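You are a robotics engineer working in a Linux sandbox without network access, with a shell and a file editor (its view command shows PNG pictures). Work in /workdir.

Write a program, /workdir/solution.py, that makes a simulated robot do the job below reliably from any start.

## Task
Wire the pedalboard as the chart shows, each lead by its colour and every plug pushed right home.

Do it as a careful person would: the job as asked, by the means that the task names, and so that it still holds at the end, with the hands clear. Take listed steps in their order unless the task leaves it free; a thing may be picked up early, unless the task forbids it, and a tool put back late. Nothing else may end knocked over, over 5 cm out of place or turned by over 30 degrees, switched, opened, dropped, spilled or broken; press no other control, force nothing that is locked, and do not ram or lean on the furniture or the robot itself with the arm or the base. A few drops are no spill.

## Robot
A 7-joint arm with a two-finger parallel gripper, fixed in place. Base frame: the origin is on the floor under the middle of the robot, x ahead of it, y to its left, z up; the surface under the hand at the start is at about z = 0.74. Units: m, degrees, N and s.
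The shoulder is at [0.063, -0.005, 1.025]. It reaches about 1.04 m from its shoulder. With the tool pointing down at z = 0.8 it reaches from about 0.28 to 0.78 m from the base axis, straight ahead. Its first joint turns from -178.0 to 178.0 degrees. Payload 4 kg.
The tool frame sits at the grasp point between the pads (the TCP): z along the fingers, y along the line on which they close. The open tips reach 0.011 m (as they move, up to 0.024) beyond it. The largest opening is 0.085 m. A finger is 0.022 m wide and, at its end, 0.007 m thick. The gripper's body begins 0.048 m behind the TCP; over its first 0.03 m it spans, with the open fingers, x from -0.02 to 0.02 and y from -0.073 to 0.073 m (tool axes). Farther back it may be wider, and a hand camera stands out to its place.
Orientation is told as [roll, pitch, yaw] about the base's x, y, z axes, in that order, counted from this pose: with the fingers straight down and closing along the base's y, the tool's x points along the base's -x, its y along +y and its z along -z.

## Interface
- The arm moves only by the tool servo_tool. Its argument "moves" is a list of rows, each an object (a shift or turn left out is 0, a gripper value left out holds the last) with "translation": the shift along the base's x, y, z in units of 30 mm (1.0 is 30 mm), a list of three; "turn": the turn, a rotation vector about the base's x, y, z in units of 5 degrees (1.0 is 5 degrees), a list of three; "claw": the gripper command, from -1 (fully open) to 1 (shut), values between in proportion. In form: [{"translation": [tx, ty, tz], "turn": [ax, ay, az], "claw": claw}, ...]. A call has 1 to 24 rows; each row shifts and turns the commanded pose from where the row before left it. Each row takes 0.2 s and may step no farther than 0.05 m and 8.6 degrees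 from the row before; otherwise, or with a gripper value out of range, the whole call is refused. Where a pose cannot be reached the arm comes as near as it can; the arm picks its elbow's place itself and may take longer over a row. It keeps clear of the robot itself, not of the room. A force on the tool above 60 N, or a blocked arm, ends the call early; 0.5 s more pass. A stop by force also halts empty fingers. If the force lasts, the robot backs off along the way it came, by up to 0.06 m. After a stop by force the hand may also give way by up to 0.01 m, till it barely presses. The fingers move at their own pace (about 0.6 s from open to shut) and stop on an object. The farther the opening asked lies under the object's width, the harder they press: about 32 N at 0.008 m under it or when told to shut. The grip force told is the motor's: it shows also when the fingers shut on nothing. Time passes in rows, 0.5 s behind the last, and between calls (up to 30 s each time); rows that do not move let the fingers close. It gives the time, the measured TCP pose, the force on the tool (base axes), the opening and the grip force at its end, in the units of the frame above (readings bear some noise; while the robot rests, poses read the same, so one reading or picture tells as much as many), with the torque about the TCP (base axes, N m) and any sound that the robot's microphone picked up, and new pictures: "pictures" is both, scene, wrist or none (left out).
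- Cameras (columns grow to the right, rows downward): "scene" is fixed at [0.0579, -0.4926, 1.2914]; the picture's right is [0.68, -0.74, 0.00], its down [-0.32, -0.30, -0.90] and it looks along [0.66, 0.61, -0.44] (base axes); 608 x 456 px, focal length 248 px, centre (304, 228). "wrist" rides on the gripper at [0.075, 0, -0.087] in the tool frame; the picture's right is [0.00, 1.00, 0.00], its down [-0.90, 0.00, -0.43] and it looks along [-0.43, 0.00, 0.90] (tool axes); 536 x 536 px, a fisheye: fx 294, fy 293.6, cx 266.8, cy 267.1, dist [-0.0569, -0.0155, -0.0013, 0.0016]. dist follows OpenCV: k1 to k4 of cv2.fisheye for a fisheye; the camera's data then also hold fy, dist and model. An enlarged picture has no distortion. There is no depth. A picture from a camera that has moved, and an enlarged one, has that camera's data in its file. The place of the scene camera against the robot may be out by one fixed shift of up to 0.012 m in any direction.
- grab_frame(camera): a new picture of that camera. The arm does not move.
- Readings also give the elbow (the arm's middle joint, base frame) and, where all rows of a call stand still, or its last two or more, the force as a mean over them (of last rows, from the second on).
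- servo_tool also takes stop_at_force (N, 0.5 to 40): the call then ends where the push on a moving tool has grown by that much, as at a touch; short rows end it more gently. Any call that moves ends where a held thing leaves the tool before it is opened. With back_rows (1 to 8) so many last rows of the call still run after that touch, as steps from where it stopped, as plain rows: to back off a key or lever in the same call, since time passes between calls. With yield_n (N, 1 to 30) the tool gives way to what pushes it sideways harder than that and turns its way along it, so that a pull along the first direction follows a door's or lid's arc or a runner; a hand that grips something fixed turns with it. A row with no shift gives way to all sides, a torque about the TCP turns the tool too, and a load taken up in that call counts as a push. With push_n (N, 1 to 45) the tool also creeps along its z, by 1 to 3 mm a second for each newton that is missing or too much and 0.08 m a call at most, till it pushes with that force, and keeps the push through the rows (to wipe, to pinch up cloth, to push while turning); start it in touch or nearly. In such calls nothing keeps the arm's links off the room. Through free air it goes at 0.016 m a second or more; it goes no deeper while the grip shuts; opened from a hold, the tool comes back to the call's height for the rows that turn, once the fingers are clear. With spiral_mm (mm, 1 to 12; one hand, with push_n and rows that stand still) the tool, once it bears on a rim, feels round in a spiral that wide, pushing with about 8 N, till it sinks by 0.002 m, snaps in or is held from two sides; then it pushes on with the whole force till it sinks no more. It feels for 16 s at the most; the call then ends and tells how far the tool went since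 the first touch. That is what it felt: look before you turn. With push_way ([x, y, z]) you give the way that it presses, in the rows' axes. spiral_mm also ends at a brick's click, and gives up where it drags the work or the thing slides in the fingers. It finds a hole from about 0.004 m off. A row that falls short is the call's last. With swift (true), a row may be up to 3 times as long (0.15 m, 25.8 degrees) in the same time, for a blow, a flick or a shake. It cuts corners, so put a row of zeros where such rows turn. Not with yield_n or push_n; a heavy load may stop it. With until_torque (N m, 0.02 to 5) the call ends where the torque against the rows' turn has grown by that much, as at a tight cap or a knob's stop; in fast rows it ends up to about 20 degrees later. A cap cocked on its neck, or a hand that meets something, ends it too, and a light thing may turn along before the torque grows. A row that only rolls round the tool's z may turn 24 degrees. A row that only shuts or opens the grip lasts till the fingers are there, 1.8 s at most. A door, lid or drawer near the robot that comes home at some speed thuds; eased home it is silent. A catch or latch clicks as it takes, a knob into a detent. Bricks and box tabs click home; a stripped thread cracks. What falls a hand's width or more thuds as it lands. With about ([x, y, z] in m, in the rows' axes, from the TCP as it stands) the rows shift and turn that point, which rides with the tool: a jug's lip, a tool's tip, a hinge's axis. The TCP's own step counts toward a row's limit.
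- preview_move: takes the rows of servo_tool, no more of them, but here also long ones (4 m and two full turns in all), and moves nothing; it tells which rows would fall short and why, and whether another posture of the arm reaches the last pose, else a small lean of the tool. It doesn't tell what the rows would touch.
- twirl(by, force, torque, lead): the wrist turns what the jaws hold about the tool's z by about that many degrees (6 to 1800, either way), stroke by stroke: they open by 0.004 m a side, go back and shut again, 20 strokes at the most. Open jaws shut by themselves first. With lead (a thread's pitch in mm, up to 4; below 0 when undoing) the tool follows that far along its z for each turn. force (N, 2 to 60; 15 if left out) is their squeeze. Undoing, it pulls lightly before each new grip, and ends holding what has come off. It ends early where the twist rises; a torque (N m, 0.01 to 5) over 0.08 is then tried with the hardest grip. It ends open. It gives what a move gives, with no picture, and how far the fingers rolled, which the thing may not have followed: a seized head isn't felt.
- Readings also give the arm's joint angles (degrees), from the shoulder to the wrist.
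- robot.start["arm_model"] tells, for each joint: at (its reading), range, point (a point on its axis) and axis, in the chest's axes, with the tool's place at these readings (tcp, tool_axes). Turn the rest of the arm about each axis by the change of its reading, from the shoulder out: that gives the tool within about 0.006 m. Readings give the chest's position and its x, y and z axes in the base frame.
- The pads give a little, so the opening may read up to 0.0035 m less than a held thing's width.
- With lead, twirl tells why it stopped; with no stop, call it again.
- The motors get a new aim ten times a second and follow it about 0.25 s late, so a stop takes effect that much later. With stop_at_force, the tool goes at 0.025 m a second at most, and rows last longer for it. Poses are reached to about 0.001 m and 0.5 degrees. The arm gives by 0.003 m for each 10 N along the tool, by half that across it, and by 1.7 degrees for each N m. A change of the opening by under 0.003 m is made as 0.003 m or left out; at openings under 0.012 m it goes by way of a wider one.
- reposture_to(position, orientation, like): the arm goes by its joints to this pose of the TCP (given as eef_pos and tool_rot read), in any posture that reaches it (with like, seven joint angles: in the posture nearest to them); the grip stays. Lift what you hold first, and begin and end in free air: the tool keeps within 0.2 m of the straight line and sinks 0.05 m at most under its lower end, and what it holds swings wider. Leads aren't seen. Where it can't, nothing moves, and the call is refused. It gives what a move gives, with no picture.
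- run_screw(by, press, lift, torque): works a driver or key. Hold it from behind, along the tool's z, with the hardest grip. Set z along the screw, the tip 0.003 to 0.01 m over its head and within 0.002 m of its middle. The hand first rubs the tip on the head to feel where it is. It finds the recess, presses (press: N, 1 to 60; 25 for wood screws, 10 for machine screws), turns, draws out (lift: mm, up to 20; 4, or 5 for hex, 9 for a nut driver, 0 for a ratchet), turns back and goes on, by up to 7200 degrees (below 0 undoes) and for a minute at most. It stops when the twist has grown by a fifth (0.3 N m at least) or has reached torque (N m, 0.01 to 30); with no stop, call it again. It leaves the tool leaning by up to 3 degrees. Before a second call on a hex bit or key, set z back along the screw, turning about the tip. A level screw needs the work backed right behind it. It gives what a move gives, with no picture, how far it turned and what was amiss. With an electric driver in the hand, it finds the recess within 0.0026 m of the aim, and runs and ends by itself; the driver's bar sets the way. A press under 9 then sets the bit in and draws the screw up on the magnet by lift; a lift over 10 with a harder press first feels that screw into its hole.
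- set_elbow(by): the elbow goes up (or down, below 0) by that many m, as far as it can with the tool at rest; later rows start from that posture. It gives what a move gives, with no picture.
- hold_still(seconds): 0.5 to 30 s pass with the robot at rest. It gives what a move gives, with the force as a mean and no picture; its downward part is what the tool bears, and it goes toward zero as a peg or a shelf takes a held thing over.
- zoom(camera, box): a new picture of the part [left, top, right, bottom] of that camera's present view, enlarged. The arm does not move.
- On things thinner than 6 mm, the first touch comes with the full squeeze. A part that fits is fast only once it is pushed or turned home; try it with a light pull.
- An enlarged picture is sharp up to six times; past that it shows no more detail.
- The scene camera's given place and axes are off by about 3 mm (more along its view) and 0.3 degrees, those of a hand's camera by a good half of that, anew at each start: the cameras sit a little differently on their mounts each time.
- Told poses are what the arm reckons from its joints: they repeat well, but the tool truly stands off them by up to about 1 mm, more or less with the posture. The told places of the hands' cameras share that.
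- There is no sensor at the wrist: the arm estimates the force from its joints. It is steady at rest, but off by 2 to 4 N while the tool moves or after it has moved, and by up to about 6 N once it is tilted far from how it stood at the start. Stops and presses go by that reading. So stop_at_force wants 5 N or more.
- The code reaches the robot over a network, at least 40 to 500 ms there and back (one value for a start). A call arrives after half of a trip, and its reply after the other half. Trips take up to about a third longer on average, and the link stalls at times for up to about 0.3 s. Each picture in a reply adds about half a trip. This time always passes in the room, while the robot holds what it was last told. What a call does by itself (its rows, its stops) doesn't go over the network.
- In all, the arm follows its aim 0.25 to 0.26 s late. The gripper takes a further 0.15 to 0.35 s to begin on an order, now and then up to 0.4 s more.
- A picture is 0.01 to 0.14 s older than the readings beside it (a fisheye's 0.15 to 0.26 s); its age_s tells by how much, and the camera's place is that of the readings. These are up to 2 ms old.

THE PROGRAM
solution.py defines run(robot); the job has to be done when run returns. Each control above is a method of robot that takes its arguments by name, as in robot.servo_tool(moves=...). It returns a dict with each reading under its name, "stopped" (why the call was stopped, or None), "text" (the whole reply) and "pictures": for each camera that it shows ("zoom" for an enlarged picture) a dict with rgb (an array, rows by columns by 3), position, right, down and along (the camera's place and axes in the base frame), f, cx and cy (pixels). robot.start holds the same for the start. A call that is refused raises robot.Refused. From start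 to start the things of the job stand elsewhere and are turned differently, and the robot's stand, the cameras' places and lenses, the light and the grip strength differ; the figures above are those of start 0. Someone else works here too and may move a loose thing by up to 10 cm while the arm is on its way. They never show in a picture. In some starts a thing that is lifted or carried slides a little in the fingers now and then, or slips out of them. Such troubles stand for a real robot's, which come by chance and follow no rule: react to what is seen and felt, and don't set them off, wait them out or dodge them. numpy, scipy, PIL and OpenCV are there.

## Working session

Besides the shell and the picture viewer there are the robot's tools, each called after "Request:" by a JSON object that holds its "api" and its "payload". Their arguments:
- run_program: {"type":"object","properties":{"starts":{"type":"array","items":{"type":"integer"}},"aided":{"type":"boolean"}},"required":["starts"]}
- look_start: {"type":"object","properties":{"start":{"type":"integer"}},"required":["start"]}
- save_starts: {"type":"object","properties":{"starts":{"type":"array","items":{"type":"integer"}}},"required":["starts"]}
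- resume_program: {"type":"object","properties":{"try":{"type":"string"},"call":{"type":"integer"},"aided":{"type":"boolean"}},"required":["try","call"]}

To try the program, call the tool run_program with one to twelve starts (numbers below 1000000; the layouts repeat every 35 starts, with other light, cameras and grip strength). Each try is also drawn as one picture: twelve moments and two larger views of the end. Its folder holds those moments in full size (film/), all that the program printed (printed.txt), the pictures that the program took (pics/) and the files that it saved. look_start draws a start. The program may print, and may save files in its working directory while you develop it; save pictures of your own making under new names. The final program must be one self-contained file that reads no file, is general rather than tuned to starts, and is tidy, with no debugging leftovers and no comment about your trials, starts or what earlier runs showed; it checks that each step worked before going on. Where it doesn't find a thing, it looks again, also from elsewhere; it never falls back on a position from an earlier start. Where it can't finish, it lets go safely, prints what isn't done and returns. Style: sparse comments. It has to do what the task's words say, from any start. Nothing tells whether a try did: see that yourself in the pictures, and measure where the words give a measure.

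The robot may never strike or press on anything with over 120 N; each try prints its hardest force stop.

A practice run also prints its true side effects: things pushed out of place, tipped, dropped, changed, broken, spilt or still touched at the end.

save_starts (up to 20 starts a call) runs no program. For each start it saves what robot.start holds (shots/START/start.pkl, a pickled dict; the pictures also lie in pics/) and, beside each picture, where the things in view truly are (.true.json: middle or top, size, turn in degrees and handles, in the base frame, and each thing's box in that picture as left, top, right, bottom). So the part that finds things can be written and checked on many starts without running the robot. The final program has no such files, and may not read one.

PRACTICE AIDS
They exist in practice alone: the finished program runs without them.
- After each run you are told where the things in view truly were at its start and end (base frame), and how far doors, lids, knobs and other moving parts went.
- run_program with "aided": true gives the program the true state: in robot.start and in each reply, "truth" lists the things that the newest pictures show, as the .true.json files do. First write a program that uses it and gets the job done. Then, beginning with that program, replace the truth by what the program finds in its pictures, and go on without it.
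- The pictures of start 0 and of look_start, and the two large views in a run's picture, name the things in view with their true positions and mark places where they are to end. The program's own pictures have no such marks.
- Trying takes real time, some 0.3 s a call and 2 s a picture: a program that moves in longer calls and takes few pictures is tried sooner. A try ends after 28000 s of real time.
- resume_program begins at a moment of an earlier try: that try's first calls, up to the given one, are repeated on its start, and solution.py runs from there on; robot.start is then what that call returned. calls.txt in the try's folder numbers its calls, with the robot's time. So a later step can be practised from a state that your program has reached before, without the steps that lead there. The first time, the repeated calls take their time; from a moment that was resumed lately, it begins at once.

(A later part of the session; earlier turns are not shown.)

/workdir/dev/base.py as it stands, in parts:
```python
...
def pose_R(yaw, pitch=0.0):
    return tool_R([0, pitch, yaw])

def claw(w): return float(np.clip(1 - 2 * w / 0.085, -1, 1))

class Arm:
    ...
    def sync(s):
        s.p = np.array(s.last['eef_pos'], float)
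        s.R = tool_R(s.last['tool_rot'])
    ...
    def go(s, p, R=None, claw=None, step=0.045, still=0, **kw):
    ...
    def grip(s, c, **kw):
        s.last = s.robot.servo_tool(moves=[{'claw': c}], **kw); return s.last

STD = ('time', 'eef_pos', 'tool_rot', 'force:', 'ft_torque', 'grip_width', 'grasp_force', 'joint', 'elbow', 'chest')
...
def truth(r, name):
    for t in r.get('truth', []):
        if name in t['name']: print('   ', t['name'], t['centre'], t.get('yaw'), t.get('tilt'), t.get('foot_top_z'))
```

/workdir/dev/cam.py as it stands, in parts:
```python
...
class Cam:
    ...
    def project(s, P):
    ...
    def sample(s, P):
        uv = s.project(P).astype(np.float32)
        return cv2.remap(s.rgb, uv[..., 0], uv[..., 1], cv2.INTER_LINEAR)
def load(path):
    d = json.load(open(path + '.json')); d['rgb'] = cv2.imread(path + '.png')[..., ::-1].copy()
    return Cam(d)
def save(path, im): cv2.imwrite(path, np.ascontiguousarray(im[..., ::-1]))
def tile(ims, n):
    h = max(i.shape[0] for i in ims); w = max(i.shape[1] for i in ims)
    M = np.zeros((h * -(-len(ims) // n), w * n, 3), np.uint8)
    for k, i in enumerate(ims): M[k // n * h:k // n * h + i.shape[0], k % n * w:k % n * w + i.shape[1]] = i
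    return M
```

```bash
cd /workdir; cat runs/005_start0/printed.txt; ls runs/005_start0/pics/*.png | xargs -n1 basename | tr '\n' ' '
```

```text
above 18.7 [0.3824, 0.1496, 0.8054] [0.3, 0.1, -8.9] F [0.7, -0.6, -0.5] T [0.1, 0.01, 0.2] 0.028 0.2 None ['mean force: [0.72, -0.5, -1.53]']
down 21.0 [0.3829, 0.1491, 0.7656] [0.3, 0.1, -8.9] F [0.6, 0.6, -1.1] T [-0.14, 0.03, 0.25] 0.028 0.0 None ['mean force: [0.74, 0.41, -1.22]']
grip 22.5 [0.383, 0.1491, 0.7658] [0.3, 0.0, -8.9] F [0.8, 0.5, -1.1] T [-0.12, 0.03, 0.25] 0.014 31.5 None ['mean force: [0.73, 0.6, -1.18]']
lift 25.1 [0.383, 0.1493, 0.826] [0.4, 0.0, -8.9] F [-0.2, -0.4, 0.2] T [-0.05, -0.06, 0.19] 0.014 31.8 None ['mean force: [-0.85, -0.16, 0.12]']
    red patch lead [0.298, 0.135, 0.771] None None None
    red jack plug [0.394, 0.148, 0.807] -99.0 90 [0.8, 0.814]
    red jack plug [0.384, 0.082, 0.747] -104.0 90 [0.737, 0.757]
over 28.7 [0.4721, 0.3182, 0.8254] [0.2, -0.1, 0.1] F [1.0, -0.3, 0.6] T [0.07, 0.18, 0.15] 0.014 31.9 None []
pre 30.8 [0.4914, 0.3184, 0.7953] [0.3, -0.1, 0.0] F [0.9, 0.2, 0.0] T [-0.06, 0.13, 0.2] 0.014 31.7 None ['mean force: [1.13, 0.12, -0.35]']
    red patch lead [0.384, 0.291, 0.757] None None None
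    red jack plug [0.503, 0.318, 0.777] -90.0 90 [0.77, 0.784]
    red jack plug [0.403, 0.173, 0.747] -152.0 90 [0.739, 0.755]
0 33.2 [0.4938, 0.3185, 0.7955] [0.3, -0.1, 0.0] F [1.0, 0.3, 0.4] T [-0.2, 0.1, 0.19] 0.014 31.6 None ['mean force: [0.97, 0.33, 0.65]']
1 34.7 [0.4961, 0.3185, 0.7957] [0.3, -0.1, 0.0] F [0.0, -0.2, -0.7] T [-0.1, 0.02, 0.26] 0.014 32.3 None ['mean force: [0.07, -0.04, -0.82]']
2 36.2 [0.4974, 0.3185, 0.7957] [0.3, -0.1, 0.0] F [0.4, 0.5, -0.8] T [0.03, 0.0, 0.11] 0.014 31.5 None ['mean force: [0.38, 0.37, -0.84]']
3 37.6 [0.5002, 0.3184, 0.7953] [0.3, -0.1, 0.0] F [1.7, 1.2, 0.3] T [-0.34, 0.2, 0.14] 0.014 32.2 None ['mean force: [1.81, 1.23, 0.18]']
4 39.1 [0.5016, 0.3183, 0.7954] [0.3, -0.1, 0.0] F [2.1, 0.4, 0.8] T [-0.12, 0.23, 0.23] 0.014 31.7 None ['mean force: [2.15, 0.47, 0.91]']
5 40.6 [0.5041, 0.3184, 0.7958] [0.3, -0.1, 0.0] F [2.2, 0.4, -0.4] T [0.02, 0.1, 0.24] 0.014 32.2 None ['mean force: [2.12, 0.55, -0.39]']
6 42.0 [0.5051, 0.3186, 0.7957] [0.3, -0.1, 0.1] F [1.7, 0.9, -0.6] T [0.05, 0.14, 0.34] 0.014 31.7 None ['mean force: [1.68, 0.66, -0.45]']
7 43.5 [0.5078, 0.3193, 0.7957] [0.4, -0.1, 0.3] F [2.0, 2.5, -1.5] T [0.01, 0.33, 0.25] 0.014 31.4 None ['mean force: [1.87, 2.42, -1.26]']
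8 45.0 [0.5096, 0.3193, 0.7956] [0.4, -0.1, 0.3] F [0.4, 2.0, -0.2] T [0.2, 0.14, 0.22] 0.014 31.8 None ['mean force: [0.25, 1.9, -0.31]']
9 46.4 [0.5123, 0.3195, 0.7954] [0.4, -0.1, 0.2] F [0.0, 3.1, -0.4] T [-0.1, -0.06, 0.3] 0.014 31.7 None ['mean force: [-0.24, 2.81, -0.28]']
10 47.9 [0.5128, 0.3194, 0.7954] [0.4, 0.0, 0.3] F [-1.6, 3.5, -0.1] T [-0.09, -0.08, 0.36] 0.014 31.8 None ['mean force: [-1.62, 3.54, 0.02]']
11 49.4 [0.5147, 0.3194, 0.7954] [0.3, 0.0, 0.3] F [-3.4, 2.3, 0.3] T [0.05, -0.12, 0.36] 0.014 31.7 None ['mean force: [-3.38, 2.47, 0.36]']
12 50.9 [0.5152, 0.3197, 0.7956] [0.3, 0.1, 0.3] F [-5.0, 1.7, 1.6] T [0.06, -0.1, 0.21] 0.014 31.7 None ['mean force: [-4.99, 1.9, 1.44]']
13 52.4 [0.5184, 0.3195, 0.7957] [0.3, 0.0, 0.3] F [-1.9, 2.3, -0.3] T [0.02, -0.04, 0.28] 0.014 32.5 None ['mean force: [-2.6, 2.42, 0.32]']
14 53.8 [0.5204, 0.3197, 0.7955] [0.3, 0.0, 0.2] F [-3.9, 1.1, 0.7] T [0.01, -0.29, 0.3] 0.014 32.1 None ['mean force: [-3.68, 1.24, 0.81]']
15 55.3 [0.5213, 0.3197, 0.7958] [0.3, 0.1, 0.2] F [-6.1, 1.6, 1.5] T [-0.11, -0.16, 0.23] 0.014 32.0 None ['mean force: [-5.94, 1.62, 1.65]']
16 56.8 [0.5219, 0.3197, 0.7957] [0.2, 0.2, 0.2] F [-8.4, 0.5, 2.3] T [0.0, -0.16, 0.18] 0.014 31.6 None ['mean force: [-8.3, 0.54, 2.49]']
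17 58.3 [0.5224, 0.3197, 0.7958] [0.2, 0.3, 0.2] F [-10.5, 0.2, 2.9] T [0.0, -0.12, 0.1] 0.014 32.1 None ['mean force: [-10.5, 0.36, 2.79]']
18 59.8 [0.523, 0.3198, 0.7958] [0.1, 0.5, 0.3] F [-12.7, 0.2, 3.6] T [-0.05, -0.12, 0.16] 0.014 31.6 None ['mean force: [-12.89, 0.0, 3.46]']
19 61.2 [0.5235, 0.3198, 0.7958] [0.1, 0.6, 0.3] F [-14.9, -0.5, 4.3] T [-0.03, -0.14, 0.2] 0.014 32.2 None ['mean force: [-14.98, -0.51, 4.27]']
20 62.7 [0.5288, 0.3196, 0.7959] [0.2, 0.4, 0.3] F [-9.4, -0.3, 2.0] T [0.18, 0.04, 0.07] 0.014 31.9 None ['mean force: [-10.38, -0.27, 2.65]']
21 64.2 [0.5307, 0.3197, 0.7956] [0.2, 0.4, 0.3] F [-9.0, 0.6, 2.2] T [0.08, -0.01, 0.2] 0.014 32.3 None ['mean force: [-9.21, 1.14, 2.17]']
    red patch lead [0.416, 0.297, 0.757] None None None
    red jack plug [0.542, 0.32, 0.777] -90.0 90 [0.77, 0.784]
    red jack plug [0.407, 0.174, 0.747] -166.0 90 [0.738, 0.756]
open 68.2 [0.5307, 0.3196, 0.7956] [0.2, 0.4, 0.4] F [-0.1, -0.3, -0.3] T [0.02, -0.07, 0.12] 0.0244 0.0 None ['mean force: [-0.47, 0.11, -0.26]']
up 70.1 [0.5361, 0.3186, 0.8558] [0.3, 0.4, -0.1] F [1.8, 0.1, -0.5] T [0.15, 0.28, 0.09] 0.0244 0.0 None ['mean force: [1.73, 0.27, -0.39]']
    red patch lead [0.416, 0.297, 0.757] None None None
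    red jack plug [0.542, 0.32, 0.777] -90.0 90 [0.77, 0.784]
    red jack plug [0.407, 0.174, 0.747] -166.0 90 [0.739, 0.756]
000_scene.png 000_wrist.png 005_wrist.png 007_zoom.png 008_wrist.png 009_zoom.png 012_scene.png 012_wrist.png 013_zoom.png 041_scene.png 041_wrist.png 042_zoom.png 044_scene.png 044_wrist.png 
```

```bash
cd /workdir/dev; python3 - <<'E'
from cam import *
R='../runs/005_start0/pics/'
save('../pics/a.png',tile([load(R+n).rgb for n in ['007_zoom','009_zoom','013_zoom','042_zoom','012_wrist','044_wrist']],3))
E
```

```text
(no output)
```

View /workdir/pics/a.png

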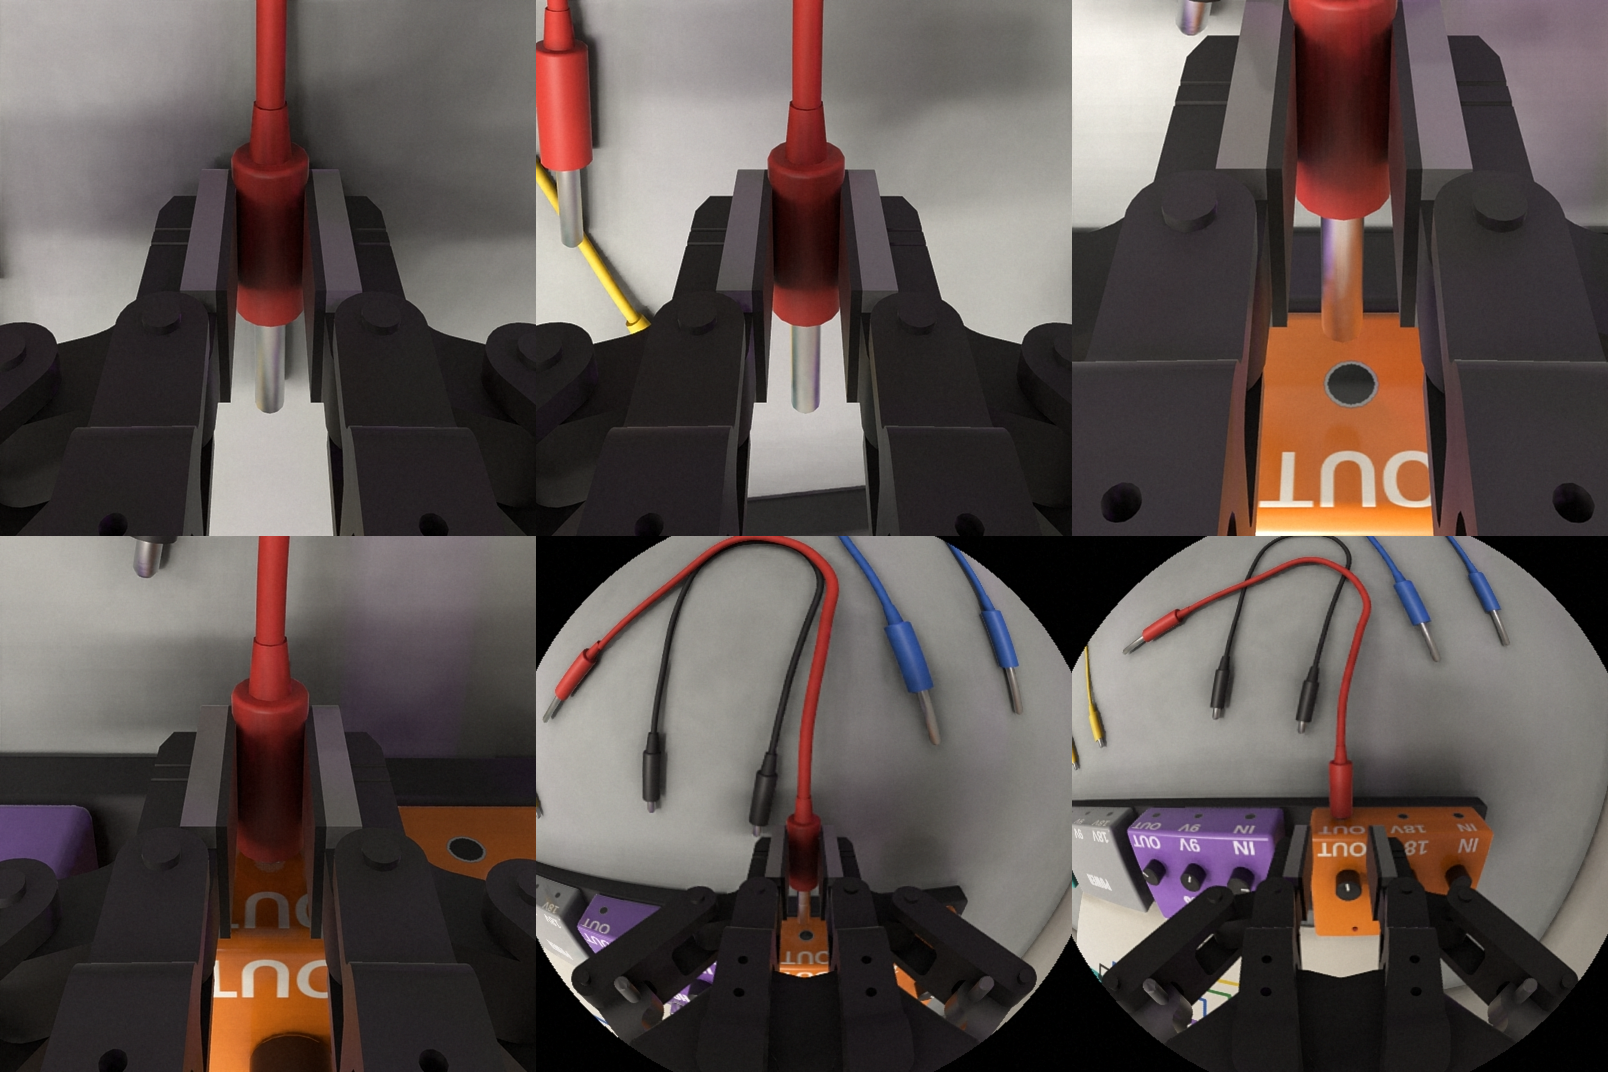

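```bash
cd /workdir; cat dev/base.py > solution.py; cat >> solution.py <<'E'

def show(tag, r):
    print(tag, r['eef_pos'], r['tool_rot'][1], 'F', r['force'], r['grip_width'], r['stopped'], [l for l in r['text'].split('\n') if not l.startswith(STD+('mean f',))])

def test(robot,a,name,c,yaw,back,tip,r0,sy):
    e=np.array([np.cos(np.radians(yaw)),np.sin(np.radians(yaw)),0])
    g=np.array([c[0],c[1],0.7655])-back*e
    a.go(g+[0,0,0.06],pose_R(yaw),claw=claw(0.028),still=2)
    a.go(g,step=0.01,still=2)
    show('grip',a.grip(1))
    a.go(g+[0,0,0.06],step=0.02)
    pre=np.array([0.550-tip-0.005,sy,0.7655+0.037-r0])
    a.go(pre+[-0.02,0,0.03],pose_R(0),step=0.02)
    print('face at', 0.550-tip)
    for dy,dz in [(0,0),(1.5,0),(2.5,0),(3.5,0),(-2.5,0),(0,1.5),(0,2.5),(0,3.5),(0,-1.5),(0,-2.5),(0,-3.5)]:
        p=pre+[0,dy/1000,dz/1000]
        r=a.go(p,step=0.01,still=2); q=np.array(r['eef_pos'])
        r=a.go(p+[0.011,0,0],step=0.002,stop_at_force=8); show((dy,dz,((q-pre)*1000).round(1).tolist()),r)
        a.go(p,step=0.005)
    r=a.go(pre,step=0.01,still=2,pictures='wrist'); truth(r,name+' ')
    robot.zoom(camera='wrist', box=[197,290,337,430])
    r=a.go(pre+[0.06,0,0],step=0.004,stop_at_force=30,pictures='wrist'); show('push',r); truth(r,name+' ')
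    robot.zoom(camera='wrist', box=[197,260,337,400])
    r=a.go(a.p+[0.02,0,0],step=0.002,stop_at_force=30,pictures='wrist'); show('push',r); truth(r,name+' ')
    for i in range(9):
        r=a.go(a.p-[0.002,0,0],still=1); show(i,r)
    r=a.go(pre+[0.06,0,0],step=0.004,stop_at_force=30,pictures='wrist'); show('push',r); truth(r,name+' ')
    show('open',a.grip(claw(0.024)))
    r=a.go(a.p+[0,0,0.06],step=0.02,still=2,pictures='wrist'); show('up',r); truth(r,name+' ')
    robot.zoom(camera='wrist', box=[197,190,337,330])

def run(robot):
    a = Arm(robot)
    a.last = robot.reposture_to(position=[0.42,0.15,1.0], orientation=[0,0,0], like=[30,25,-30,85,-160,-75,-30]); a.sync()
    test(robot,a,'yellow power plug'[:-5],[0.493,0.028],16,0.002,0.026,0.0055,0.120)
    test(robot,a,'red jack',[0.394,0.148],-9,0.011,0.048,0.007,0.320)
E
```

```text
(no output)
```

Request:
{"api": "run_program", "payload": {"starts": [0], "aided": true}}

```text
start 0: the program ran to its end; ended at 206 s after 113 calls; force stops 0; side effects: none; picture: runs/006_start0/film.png
truly, at the start (base frame, m): red patch lead middle [0.295, 0.131, 0.744]; red jack plug middle [0.394, 0.148, 0.747], turned -99.0 degrees; red jack plug middle [0.384, 0.085, 0.747], turned -99.0 degrees; blue patch lead middle [0.302, 0.358, 0.743]; blue jack plug middle [0.391, 0.431, 0.747], turned -67.0 degrees; blue jack plug middle [0.416, 0.372, 0.747], turned -67.0 degrees; yellow power lead middle [0.378, 0.028, 0.742]; yellow power plug middle [0.475, 0.089, 0.745], turned -74.0 degrees; yellow power plug middle [0.493, 0.028, 0.745], turned -74.0 degrees; green power lead middle [0.384, -0.13, 0.743]; green power plug middle [0.48, -0.145, 0.745], turned -118.0 degrees; green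 power plug middle [0.451, -0.202, 0.745], turned -118.0 degrees; black power lead middle [0.389, 0.286, 0.743]; black power plug middle [0.481, 0.298, 0.745], turned -103.0 degrees; black power plug middle [0.467, 0.235, 0.745], turned -103.0 degrees; wiring chart middle [0.785, 0.155, 0.873], turned -94.0 degrees
truly, at the end (base frame, m): red patch lead middle [0.419, 0.298, 0.757]; red jack plug middle [0.545, 0.32, 0.777], turned -90.0 degrees; red jack plug middle [0.414, 0.176, 0.747], turned -163.0 degrees; blue patch lead middle [0.302, 0.358, 0.743]; blue jack plug middle [0.391, 0.431, 0.747], turned -67.0 degrees; blue jack plug middle [0.416, 0.372, 0.747], turned -67.0 degrees; yellow power lead middle [0.416, 0.111, 0.75]; yellow power plug middle [0.503, 0.111, 0.746], turned -111.0 degrees; yellow power plug middle [0.538, 0.12, 0.776], turned -89.0 degrees; green power lead middle [0.384, -0.13, 0.743]; green power plug middle [0.48, -0.145, 0.745], turned -118.0 degrees; green power plug middle [0.451, -0.202, 0.745], turned -118.0 degrees; black power lead middle [0.389, 0.286, 0.743]; black power plug middle [0.481, 0.298, 0.746], turned -103.0 degrees; black power plug middle [0.467, 0.235, 0.746], turned -103.0 degrees; wiring chart middle [0.785, 0.155, 0.873], turned -94.0 degrees
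 F [-2.6, 0.3, -0.1] 0.014 None []
    red jack plug [0.505, 0.32, 0.777] -90.0 90 [0.769, 0.784]
    red jack plug [0.41, 0.176, 0.747] -154.0 90 [0.739, 0.756]
push [0.5356, 0.3202, 0.7953] 1.3 F [0.6, 0.1, -1.3] 0.014 stopped in row 15: the force on the tool changed by as much as was asked; the commanded pose now lies on the row's line, as far along as the tool got ['heard: snap', "stopped in row 15: the force on the tool changed by as much as was asked; the commanded pose now lies on the row's line, as far along as the tool got"]
    red jack plug [0.545, 0.32, 0.777] -90.0 90 [0.769, 0.784]
    red jack plug [0.412, 0.176, 0.747] -164.0 90 [0.738, 0.756]
push [0.5369, 0.3205, 0.7949] 3.4 F [1.0, -0.6, -1.6] 0.014 stopped in row 11: the force on the tool changed by as much as was asked; the commanded pose now lies on the row's line, as far along as the tool got ["stopped in row 11: the force on the tool changed by as much as was asked; the commanded pose now lies on the row's line, as far along as the tool got"]
    red jack plug [0.545, 0.32, 0.777] -90.0 90 [0.769, 0.784]
    red jack plug [0.412, 0.176, 0.747] -164.0 90 [0.738, 0.756]
0 [0.5369, 0.3205, 0.7948] 3.2 F [4.0, 0.1, -2.7] 0.014 None []
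1 [0.5368, 0.3205, 0.7947] 3.0 F [6.8, -0.1, -3.4] 0.014 None []
2 [0.5366, 0.3204, 0.7946] 2.8 F [10.0, 0.9, -4.8] 0.014 None []
3 [0.5357, 0.3202, 0.7944] 2.8 F [11.5, 1.4, -4.9] 0.014 None []
4 [0.5329, 0.3202, 0.7945] 2.8 F [12.2, 2.1, -4.3] 0.014 None []
5 [0.5312, 0.3201, 0.7943] 2.8 F [12.2, 2.4, -4.2] 0.014 None []
6 [0.5293, 0.3201, 0.7944] 2.8 F [11.4, 1.6, -4.4] 0.0136 None []
7 [0.5269, 0.3202, 0.7945] 2.8 F [10.9, 1.3, -4.0] 0.0136 None []
8 [0.521, 0.3201, 0.7945] 3.1 F [4.0, -1.0, -1.5] 0.0136 None []
push [0.5381, 0.3204, 0.7947] 5.3 F [-0.2, -1.3, -0.1] 0.014 stopped in row 10: the force on the tool changed by as much as was asked; the commanded pose now lies on the row's line, as far along as the tool got ["stopped in row 10: the force on the tool changed by as much as was asked; the commanded pose now lies on the row's line, as far along as the tool got"]
    red jack plug [0.545, 0.32, 0.777] -90.0 90 [0.77, 0.784]
    red jack plug [0.414, 0.176, 0.747] -163.0 89 [0.738, 0.756]
open [0.538, 0.3204, 0.7946] 5.3 F [-0.8, -0.9, 0.2] 0.0244 None []
up [0.5387, 0.3203, 0.8545] 5.2 F [0.2, -0.7, -2.5] 0.0244 None []
    red jack plug [0.545, 0.32, 0.777] -90.0 90 [0.77, 0.784]
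    red jack plug [0.414, 0.176, 0.747] -163.0 89 [0.738, 0.756]
```

```bash
cd /workdir; grep -v lead runs/006_start0/printed.txt | head -60 | cut -c1-200; ls runs/006_start0/pics/*.png | xargs -n1 basename | tr '\n' ' '
```

```text
grip [0.4905, 0.027, 0.766] -0.1 F [0.6, 0.2, -1.6] 0.0108 None []
face at 0.524
(0, 0, [-0.1, -0.9, 0.0]) [0.5277, 0.1198, 0.7972] 0.3 F [-4.2, -2.7, 0.5] 0.0108 None []
(1.5, 0, [-0.3, 0.8, 0.1]) [0.5276, 0.1202, 0.7975] 0.2 F [-3.0, -2.5, -1.2] 0.0108 None []
(2.5, 0, [-0.7, 2.1, 0.0]) [0.5263, 0.1202, 0.7972] 0.3 F [-4.6, -1.7, 0.9] 0.0108 None []
(3.5, 0, [-0.7, 3.0, -0.1]) [0.5256, 0.1229, 0.797] 0.4 F [-6.1, -0.6, 2.1] 0.0108 None []
(-2.5, 0, [-1.5, -3.4, -0.2]) [0.5261, 0.1194, 0.7971] 0.2 F [-3.4, 2.7, 1.3] 0.0108 None []
(0, 1.5, [-1.6, -0.8, 1.8]) [0.5267, 0.1198, 0.7975] 0.3 F [-1.9, 1.4, -1.3] 0.0108 None []
(0, 2.5, [-1.4, -0.5, 2.7]) [0.5253, 0.1192, 0.7987] 0.7 F [-0.9, -1.1, -1.6] 0.0108 stopped in row 6: the force on the tool changed by as much as was asked; the commanded pose now lies on the row's l
(0, 3.5, [0.8, 0.0, 3.9]) [0.5261, 0.12, 0.7987] 0.5 F [0.8, 0.2, -2.2] 0.0108 stopped in row 6: the force on the tool changed by as much as was asked; the commanded pose now lies on the row's line, a
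(0, -1.5, [0.7, 0.4, 0.8]) [0.5278, 0.1201, 0.7989] 0.2 F [-4.8, -1.1, 3.2] 0.0108 None []
(0, -2.5, [0.7, 0.1, 0.2]) [0.5262, 0.1201, 0.7984] -0.1 F [-1.3, -0.7, 2.7] 0.0108 stopped in row 6: the force on the tool changed by as much as was asked; the commanded pose now lies on the row's li
(0, -3.5, [-0.3, 0.0, -4.8]) [0.5262, 0.1201, 0.7921] 0.3 F [-5.6, -1.0, 0.4] 0.0108 None []
    yellow power plug [0.479, 0.093, 0.746] -86.0 90 [0.739, 0.752]
    yellow power plug [0.521, 0.12, 0.775] -90.0 87 [0.769, 0.782]
push [0.539, 0.1199, 0.7945] 2.6 F [-1.5, -0.2, -0.9] 0.0108 stopped in row 11: the force on the tool changed by as much as was asked; the commanded pose now lies on the row's line, as far along as th
    yellow power plug [0.479, 0.093, 0.746] -86.0 90 [0.739, 0.752]
    yellow power plug [0.537, 0.12, 0.776] -89.0 94 [0.768, 0.783]
push [0.54, 0.12, 0.7946] 4.7 F [0.4, 0.3, -2.5] 0.0108 stopped in row 11: the force on the tool changed by as much as was asked; the commanded pose now lies on the row's line, as far along as the too
    yellow power plug [0.479, 0.093, 0.746] -87.0 90 [0.739, 0.752]
    yellow power plug [0.538, 0.12, 0.776] -89.0 92 [0.769, 0.783]
0 [0.54, 0.12, 0.7945] 4.6 F [3.4, 0.5, -3.3] 0.0108 None []
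1 [0.5399, 0.12, 0.7945] 4.4 F [5.9, 0.5, -4.4] 0.0108 None []
2 [0.5382, 0.1201, 0.7946] 4.3 F [6.8, 1.4, -5.1] 0.0108 None []
3 [0.5315, 0.12, 0.7949] 4.8 F [-1.2, 0.8, -1.3] 0.0108 None ['heard: pop']
4 [0.5305, 0.12, 0.7943] 4.7 F [0.3, 0.7, -1.6] 0.0108 None []
5 [0.5292, 0.1202, 0.7946] 4.7 F [1.0, 0.2, -0.7] 0.0108 None []
6 [0.5268, 0.1205, 0.7942] 4.7 F [0.4, 0.6, -2.2] 0.0108 None []
7 [0.5241, 0.1201, 0.7937] 4.7 F [1.6, 0.3, -1.0] 0.0108 None []
8 [0.5224, 0.1204, 0.7948] 4.7 F [2.6, -1.3, -1.5] 0.0108 None []
push [0.5403, 0.12, 0.795] 5.6 F [-2.3, -0.2, 0.9] 0.0108 stopped in row 10: the force on the tool changed by as much as was asked; the commanded pose now lies on the row's line, as far along as the t
    yellow power plug [0.479, 0.093, 0.746] -87.0 90 [0.739, 0.752]
    yellow power plug [0.538, 0.12, 0.777] -89.0 91 [0.77, 0.783]
open [0.5405, 0.1211, 0.7948] 4.5 F [-0.1, 1.1, -0.7] 0.0232 None []
up [0.5408, 0.1196, 0.8548] 4.5 F [0.6, 0.2, -2.5] 0.0236 None []
    yellow power plug [0.479, 0.093, 0.746] -87.0 90 [0.739, 0.752]
    yellow power plug [0.538, 0.12, 0.776] -89.0 92 [0.769, 0.783]
grip [0.3837, 0.1495, 0.7659] -0.8 F [-0.2, 0.4, 0.2] 0.014 None []
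face at 0.502
(0, 0, [0.8, -0.3, 0.0]) [0.508, 0.3199, 0.7956] -0.8 F [0.2, 0.1, 1.1] 0.014 None []
(1.5, 0, [0.7, 1.1, 0.1]) [0.5088, 0.3206, 0.7953] -0.9 F [-1.8, -2.9, -2.0] 0.014 None []
(2.5, 0, [-0.4, 2.1, 0.4]) [0.5059, 0.3216, 0.7949] -0.6 F [-3.1, -2.0, 0.7] 0.014 None []
(3.5, 0, [-0.5, 2.6, 0.8]) [0.5047, 0.3235, 0.7952] -0.5 F [-4.3, -0.9, -1.2] 0.014 None []
(-2.5, 0, [-0.1, -2.6, 0.3]) [0.5052, 0.318, 0.7954] -0.7 F [-2.7, 2.3, 0.4] 0.014 None []
(0, 1.5, [-1.0, -0.2, 2.1]) [0.5067, 0.3199, 0.7964] -0.6 F [-0.9, 0.4, -2.4] 0.014 None []
(0, 2.5, [-1.0, 0.3, 2.9]) [0.5055, 0.3197, 0.7975] -0.6 F [-3.0, -0.3, -2.2] 0.014 None []
(0, 3.5, [-1.0, -0.3, 4.1]) [0.5046, 0.3199, 0.799] -0.7 F [-2.3, -2.1, -0.2] 0.014 None []
(0, -1.5, [-1.8, 0.0, -1.1]) [0.506, 0.3198, 0.7942] -0.8 F [-0.5, -1.0, -0.3] 0.014 None []
(0, -2.5, [-2.2, -0.3, -2.2]) [0.5051, 0.3196, 0.7931] -0.9 F [-0.2, 0.6, -0.6] 0.014 None []
(0, -3.5, [-1.7, 0.0, -3.5]) [0.5046, 0.3198, 0.7919] -0.8 F [-2.6, 0.3, -0.1] 0.014 None []
    red jack plug [0.505, 0.32, 0.777] -90.0 90 [0.769, 0.784]
    red jack plug [0.41, 0.176, 0.747] -154.0 90 [0.739, 0.756]
push [0.5356, 0.3202, 0.7953] 1.3 F [0.6, 0.1, -1.3] 0.014 stopped in row 15: the force on the tool changed by as much as was asked; the commanded pose now lies on the row's line, as far along as the 
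    red jack plug [0.545, 0.32, 0.777] -90.0 90 [0.769, 0.784]
    red jack plug [0.412, 0.176, 0.747] -164.0 90 [0.738, 0.756]
push [0.5369, 0.3205, 0.7949] 3.4 F [1.0, -0.6, -1.6] 0.014 stopped in row 11: the force on the tool changed by as much as was asked; the commanded pose now lies on the row's line, as far along as the
    red jack plug [0.545, 0.32, 0.777] -90.0 90 [0.769, 0.784]
    red jack plug [0.412, 0.176, 0.747] -164.0 90 [0.738, 0.756]
0 [0.5369, 0.3205, 0.7948] 3.2 F [4.0, 0.1, -2.7] 0.014 None []
1 [0.5368, 0.3205, 0.7947] 3.0 F [6.8, -0.1, -3.4] 0.014 None []
000_scene.png 000_wrist.png 052_wrist.png 053_zoom.png 054_wrist.png 056_zoom.png 057_wrist.png 070_wrist.png 072_wrist.png 074_zoom.png 121_wrist.png 122_zoom.png 123_wrist.png 124_zoom.png 125_wrist.png 137_wrist.png 139_wrist.png 140_zoom.png 
```

```bash
cd /workdir/dev; python3 - <<'E'
from cam import *
from scipy.spatial.transform import Rotation as Rot
np.set_printoptions(precision=4,suppress=True,linewidth=200)
zs=set();sz=set()
for i in range(35):
    s=pickle.load(open(f'../shots/{i}/start.pkl','rb'))
    R=Rot.from_euler('xyz',s['tool_rot'],degrees=True).as_matrix()@np.diag([-1.,1,-1])
    w=s['pictures']['wrist']
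    if i<12: print(i,R.T@(w['position']-s['eef_pos']),R.T@w['along'],w['f'],w['cx'],w['cy'],w['rgb'].shape,s['tool_rot'],s['grip_width'],s['pictures']['scene']['rgb'].shape,np.round(s['joint angles']))
    for cam in ['scene','wrist']:
        for t in json.load(open(f'../shots/{i}/pics/000_{cam}.true.json'))['things']:
            if 'plug' in t['name']: zs.add((t['name'].split()[1],t['centre'][2],t['tilt'])); sz.add(tuple(t['size']))
print(sorted(zs),sz)
E
cat > board.py <<'E'
from cam import *
TABLE=0.74
def hue_maps(rgb):
    hsv = cv2.cvtColor(rgb, cv2.COLOR_RGB2HSV_FULL).astype(np.float32)
    h, sat, v = hsv[..., 0] * 360 / 256, hsv[..., 1] / 255, hsv[..., 2]
    vivid = np.clip((sat - 0.2) / 0.15, 0, 1) * (v > 35)
    near = lambda h0, w: np.clip(2 - np.abs((h - h0 + 180) % 360 - 180) / w, 0, 1)
    return [vivid * near(22, 12), vivid * near(272, 16), vivid * near(178, 16)]

def rough_board(cams):
    cell = 0.008
    axis = np.arange(-1.05, 1.05, cell)
    X, Y = np.meshgrid(axis, axis, indexing='ij')
    grid = np.stack([X, Y, np.full_like(X, TABLE + 0.055)], -1)
    spots = np.zeros((3,) + X.shape, np.float32)
    for cam in cams:
        for k, m in enumerate(hue_maps(cam.sample(grid))):
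            spots[k] += np.clip(cv2.GaussianBlur(m, (0, 0), 3.5) - 1.3 * cv2.blur(m, (35, 35)), 0, 1)
    spots = np.sqrt(spots + 0.01)
    best = []
    for yaw in range(-180, 180, 2):
        left = np.array([-np.sin(np.radians(yaw)), np.cos(np.radians(yaw))])
        score = 1
        for m, u in zip(spots, (0.21, 0.07, -0.21)):
            dx, dy = -u * left / cell
            score = score * cv2.warpAffine(m, np.float32([[1, 0, dy], [0, 1, dx]]), m.shape)
        score = score * (X * left[1] - Y * left[0] > 0.3)
        i = np.unravel_index(score.argmax(), score.shape)
        best.append((score[i], X[i], Y[i], yaw))
    return max(best)
if __name__=='__main__':
    for i in range(35):
        cs=[load(f'../shots/{i}/pics/000_{c}') for c in ('scene','wrist')]
        f=lambda b:'%.2f %.3f %.3f %4d'%b
        b=rough_board(cs);a=np.radians(b[3])
        print(i,f(b),'|',f(rough_board(cs[:1])),'|',f(rough_board(cs[1:])),'| %.2f %.2f'%(b[1]*np.cos(a)+b[2]*np.sin(a),-b[1]*np.sin(a)+b[2]*np.cos(a)))
E
time python3 board.py
```

```text
0 [ 0.0756 -0.0011 -0.0879] [-0.4293  0.0004  0.9032] 294.0 266.8 267.1 (536, 536, 3) [0.0, 0.0, 0.0] 0.0852 (456, 608, 3) [ 30.  20. -10.  78.   3.  82. 140.]
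1 [ 0.0746 -0.0009 -0.0878] [-0.4309 -0.0023  0.9025] 294.0 266.8 267.1 (536, 536, 3) [0.0, 0.0, 0.0] 0.0852 (456, 608, 3) [95. 24. -9. 83.  4. 73. 76.]
2 [ 0.0763  0.0007 -0.0882] [-0.4306  0.0011  0.9026] 294.0 266.8 267.1 (536, 536, 3) [0.0, 0.0, 0.0] 0.0851 (456, 608, 3) [ -8.  20. -47.  88.  14.  79. 139.]
3 [ 0.0749 -0.0008 -0.0874] [-0.4309  0.0021  0.9024] 294.0 266.8 267.1 (536, 536, 3) [0.0, 0.0, 0.0] 0.085 (456, 608, 3) [-30.  17. -62.  88.  15.  84. 148.]
4 [ 0.0743 -0.0003 -0.0876] [-0.4311  0.0002  0.9024] 294.0 266.8 267.1 (536, 536, 3) [-0.1, 0.0, 0.0] 0.0853 (456, 608, 3) [  6.  30. -34.  82.  17.  73. 139.]
5 [ 0.0746  0.0005 -0.0877] [-0.4316  0.0004  0.9021] 294.0 266.8 267.1 (536, 536, 3) [0.1, 0.1, -0.1] 0.0851 (456, 608, 3) [92. 21.  0. 80. -0. 79. 88.]
6 [ 0.0742 -0.001  -0.0879] [-0.4314  0.0009  0.9022] 294.0 266.8 267.1 (536, 536, 3) [0.0, 0.0, 0.0] 0.0851 (456, 608, 3) [ 51.  11.  -2.  91.   0.  78. 127.]
7 [ 0.074  -0.0004 -0.0875] [-0.4304  0.      0.9026] 294.0 266.8 267.1 (536, 536, 3) [0.0, 0.0, 0.0] 0.0852 (456, 608, 3) [ -4.  32. -40.  80.  20.  76. 143.]
8 [ 0.074  -0.0005 -0.0879] [-0.4294  0.0002  0.9032] 294.0 266.8 267.1 (536, 536, 3) [0.0, 0.0, 0.0] 0.0851 (456, 608, 3) [-26.  24. -64.  89.  22.  80. 141.]
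9 [ 0.0749 -0.001  -0.0875] [-0.4308  0.0012  0.9025] 294.0 266.8 267.1 (536, 536, 3) [0.0, -0.1, -0.2] 0.0853 (456, 608, 3) [-22.  23. -63.  86.  21.  84. 138.]
10 [ 0.0746 -0.001  -0.088 ] [-0.4312 -0.0009  0.9022] 294.0 266.8 267.1 (536, 536, 3) [0.0, 0.0, 0.0] 0.0853 (456, 608, 3) [ 71.  20.  -6.  89.   2.  71. 103.]
11 [ 0.0747  0.0014 -0.0878] [-0.4299  0.0025  0.9029] 294.0 266.8 267.1 (536, 536, 3) [0.0, 0.0, 0.0] 0.0852 (456, 608, 3) [ 58.  16.  -1.  95.   0.  69. 121.]
[('jack', 0.747, 88), ('jack', 0.747, 89), ('jack', 0.747, 90), ('power', 0.745, 90), ('power', 0.746, 88), ('power', 0.746, 89), ('power', 0.747, 85)] {(0.011, 0.011, 0.048), (0.014, 0.014, 0.074)}
0 1.31 0.590 0.150    0 | 0.48 0.598 0.158    0 | 0.47 0.582 0.150    0 | 0.59 0.15
1 0.66 0.382 0.606   46 | 0.38 0.382 0.614   44 | 0.05 0.326 0.582   38 | 0.70 0.15
2 1.05 0.422 0.542   46 | 0.45 0.422 0.558   46 | 0.33 0.422 0.534   48 | 0.68 0.07
3 1.15 0.454 0.494   46 | 0.45 0.454 0.502   44 | 0.39 0.454 0.502   50 | 0.67 0.02
4 0.68 0.390 0.590   44 | 0.46 0.382 0.606   44 | 0.04 0.390 0.550   50 | 0.69 0.15
5 0.64 0.462 0.566   46 | 0.51 0.478 0.566   46 | 0.02 0.430 0.550   38 | 0.73 0.06
6 1.33 0.478 0.550   44 | 0.47 0.478 0.558   44 | 0.48 0.478 0.550   44 | 0.73 0.06
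7 0.60 0.334 0.542   46 | 0.43 0.326 0.542   44 | 0.01 0.358 0.494   58 | 0.62 0.14
8 0.85 0.438 0.566   46 | 0.48 0.438 0.582   44 | 0.06 0.454 0.558   48 | 0.71 0.08
9 1.15 0.438 0.502   46 | 0.42 0.438 0.518   44 | 0.42 0.446 0.494   46 | 0.67 0.03
10 1.19 0.366 0.590   44 | 0.46 0.382 0.582   44 | 0.42 0.358 0.590   44 | 0.67 0.17
11 1.03 0.486 0.566   44 | 0.34 0.494 0.574   46 | 0.45 0.470 0.550   44 | 0.74 0.07
12 1.00 0.430 0.486   44 | 0.28 0.446 0.494   44 | 0.48 0.422 0.478   44 | 0.65 0.05
13 1.22 0.414 0.478   44 | 0.44 0.406 0.470   44 | 0.45 0.414 0.486   44 | 0.63 0.06
14 1.00 0.438 0.574   44 | 0.46 0.438 0.574   44 | 0.25 0.446 0.566   44 | 0.71 0.11
15 1.26 0.590 -0.002    0 | 0.47 0.590 0.006    0 | 0.44 0.590 -0.010    0 | 0.59 -0.00
16 0.78 0.366 0.606   42 | 0.22 0.390 0.622   50 | 0.41 0.358 0.598   44 | 0.68 0.21
17 1.17 0.590 0.094    0 | 0.39 0.598 0.094    0 | 0.45 0.590 0.094    0 | 0.59 0.09
18 0.72 0.430 0.550   44 | 0.35 0.430 0.558   44 | 0.06 0.430 0.518   56 | 0.69 0.10
19 0.56 0.342 0.574   46 | 0.45 0.358 0.566   46 | 0.03 0.302 0.558   46 | 0.65 0.15
20 1.28 0.582 0.046    0 | 0.47 0.582 0.046    0 | 0.45 0.582 0.046    0 | 0.58 0.05
21 0.69 0.358 0.542   44 | 0.25 0.366 0.550   44 | 0.31 0.374 0.502   46 | 0.63 0.14
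22 0.73 0.358 0.542   46 | 0.43 0.350 0.558   46 | 0.05 0.350 0.518   50 | 0.64 0.12
23 1.20 0.334 0.550   46 | 0.43 0.334 0.550   44 | 0.43 0.342 0.542   46 | 0.63 0.14
24 0.93 0.406 0.542   42 | 0.48 0.414 0.550   44 | 0.23 0.390 0.534   42 | 0.66 0.13
25 0.87 0.454 0.518   46 | 0.16 0.446 0.566   44 | 0.46 0.446 0.510   44 | 0.69 0.03
26 1.01 0.566 0.150   -4 | 0.43 0.582 0.142    0 | 0.37 0.558 0.158   -6 | 0.55 0.19
27 0.59 0.366 0.590   44 | 0.18 0.382 0.630   50 | 0.33 0.366 0.566   44 | 0.67 0.17
28 0.48 0.406 0.566   44 | 0.39 0.422 0.558   42 | 0.04 1.046 -0.522    0 | 0.69 0.13
29 1.01 0.422 0.542   46 | 0.46 0.422 0.558   44 | 0.33 0.422 0.526   50 | 0.68 0.07
30 1.26 0.342 0.550   44 | 0.45 0.334 0.542   44 | 0.46 0.350 0.550   44 | 0.63 0.16
31 1.11 0.574 0.086    0 | 0.45 0.574 0.094   -2 | 0.35 0.582 0.086    4 | 0.57 0.09
32 0.63 0.382 0.598   44 | 0.45 0.390 0.598   46 | 0.03 0.390 0.534   56 | 0.69 0.16
33 1.30 0.590 0.198    0 | 0.50 0.598 0.198    0 | 0.44 0.590 0.198    0 | 0.59 0.20
34 0.54 0.358 0.606   40 | 0.31 0.358 0.614   42 | 0.16 0.342 0.582   40 | 0.66 0.23
real	0m14.831s
user	0m14.576s
sys	0m0.336s
```

```bash
cd /workdir/dev; python3 - <<'E'
from cam import *
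from scipy.spatial.transform import Rotation as Rot
np.set_printoptions(precision=3,suppress=True,linewidth=200)
ims=[];rr=[]
for i in range(35):
    s=pickle.load(open(f'../shots/{i}/start.pkl','rb'))
    sh=np.array(s['arm_model']['point'][0][:2])
    T={}
    for cam in ['scene','wrist']:
        for t in json.load(open(f'../shots/{i}/pics/000_{cam}.true.json'))['things']:
            if 'plug' in t['name']: T[tuple(t['centre'])]=t
    r=[np.linalg.norm(np.array(k[:2])-sh) for k in T]
    rr.append((i,len(r),round(min(r),2),round(max(r),2)))
    w=s['pictures']['wrist']['rgb']
    if i<12: ims.append(cv2.resize(np.hstack([w[295:345,125:185],w[295:345,350:410]]),None,fx=4,fy=4,interpolation=cv2.INTER_NEAREST))
print(' '.join('%d:%d,%.2f,%.2f'%x for x in rr))
save('../pics/a.png',tile(ims,3))
E
```

```text
0:10,0.33,0.54 1:10,0.47,0.83 2:10,0.43,0.74 3:10,0.46,0.64 4:10,0.51,0.62 5:8,0.53,0.63 6:10,0.53,0.66 7:7,0.45,0.57 8:9,0.52,0.66 9:10,0.51,0.69 10:10,0.56,0.71 11:10,0.53,0.75 12:10,0.41,0.56 13:10,0.46,0.66 14:10,0.51,0.72 15:10,0.38,0.54 16:10,0.52,0.72 17:10,0.39,0.64 18:10,0.52,0.75 19:10,0.43,0.76 20:10,0.39,0.52 21:10,0.43,0.55 22:10,0.50,0.67 23:10,0.42,0.72 24:10,0.44,0.62 25:10,0.50,0.79 26:10,0.36,0.59 27:10,0.47,0.77 28:10,0.47,0.66 29:10,0.53,0.63 30:10,0.44,0.73 31:10,0.32,0.68 32:10,0.48,0.79 33:10,0.33,0.70 34:10,0.43,0.73
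```

View /workdir/pics/a.png

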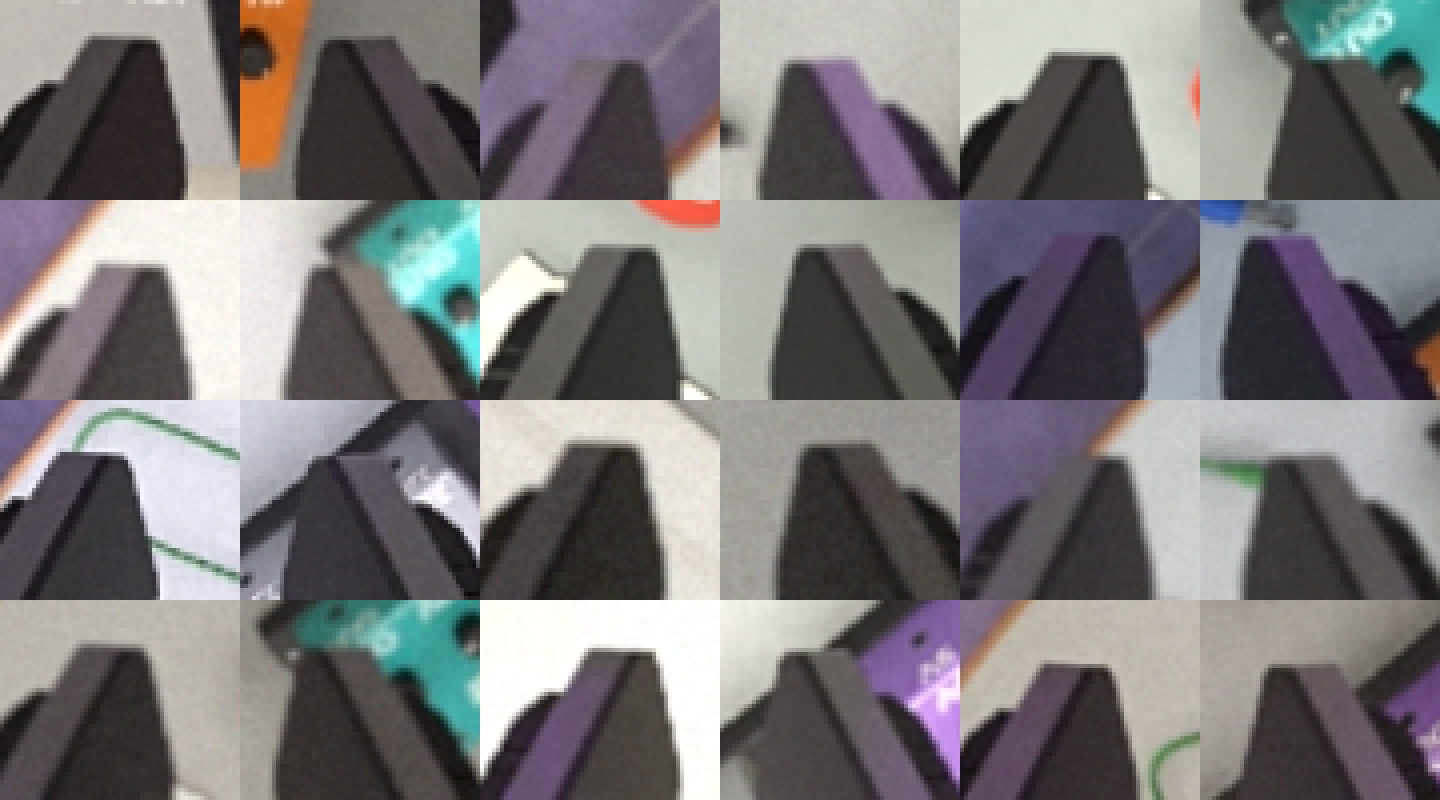

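```bash
cd /workdir; (cat dev/base.py; sed -n '2,/^def load/p' dev/cam.py | sed '$d'; sed -n '2,/^if __name/p' dev/board.py | sed '$d') > dev/lib0.py; cat dev/lib0.py > solution.py; cat >> solution.py <<'E'

def show(tag, r):
    print(tag, r['time'], r['eef_pos'], r['tool_rot'], r['joint angles'], r['stopped'], [l for l in r['text'].split('\n') if not l.startswith(STD+('mean f',))])

def zoom_at(robot, cam, pts, margin=8):
    uv = cam.project(pts); lo, hi = uv.min(0), uv.max(0)
    c = (lo + hi) / 2; h = max((hi - lo).max() / 2 + margin, 45)
    c = np.clip(c, h, 535 - h)
    return robot.zoom(camera='wrist', box=[int(c[0]-h), int(c[1]-h), int(c[0]+h), int(c[1]+h)])

def run(robot):
    a = Arm(robot)
    s, x, y, yaw = rough_board([Cam(p) for p in robot.start['pictures'].values()])
    Rb = Rot.from_euler('z', yaw, degrees=True).as_matrix()
    o = np.array([x, y, 0]) - 0.04 * Rb[:, 0]
    W = lambda p: o + np.asarray(p, float) @ Rb.T
    log = {'o': o, 'yaw': yaw, 'r': []}
    def keep(tag, r):
        log['r'].append((tag, r)); return r
    p = W([-0.22, 0, 0.98]); az = np.degrees(np.arctan2(p[1], p[0] - 0.06))
    a.last = robot.reposture_to(position=p.tolist(), orientation=[0, 0, yaw], like=[az-15, 25, -30, 95, -160, -65, yaw-az-20]); a.sync()
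    show('rep', a.last)
    r = keep('c', robot.grab_frame(camera='wrist'))
    keep('fl', robot.zoom(camera='wrist', box=[95, 290, 205, 400]))
    keep('fr', robot.zoom(camera='wrist', box=[330, 290, 440, 400]))
    for side in (-1, 1):
        r = keep('o%d' % side, a.go(W([-0.085, 0.16 * side, 0.97]), pose_R(yaw), still=1, pictures='wrist')); show('ov', r)
        cam = Cam(r['pictures']['wrist'])
        for u in (0.07, 0.21):
            keep('p%.2f' % (u * side), zoom_at(robot, cam, W([[0, u * side + d, 0.777] for d in (-0.075, 0.075)])))
    keep('chart', a.go(W([-0.16, 0.0, 0.99]), pose_R(yaw, -25), pictures='wrist'))
    for _, r in log['r']:
        for p in r['pictures'].values(): p['rgb'] = cv2.imencode('.png', p['rgb'])[1]
    pickle.dump(log, open('log.pkl', 'wb'))
E
```

```text
(no output)
```

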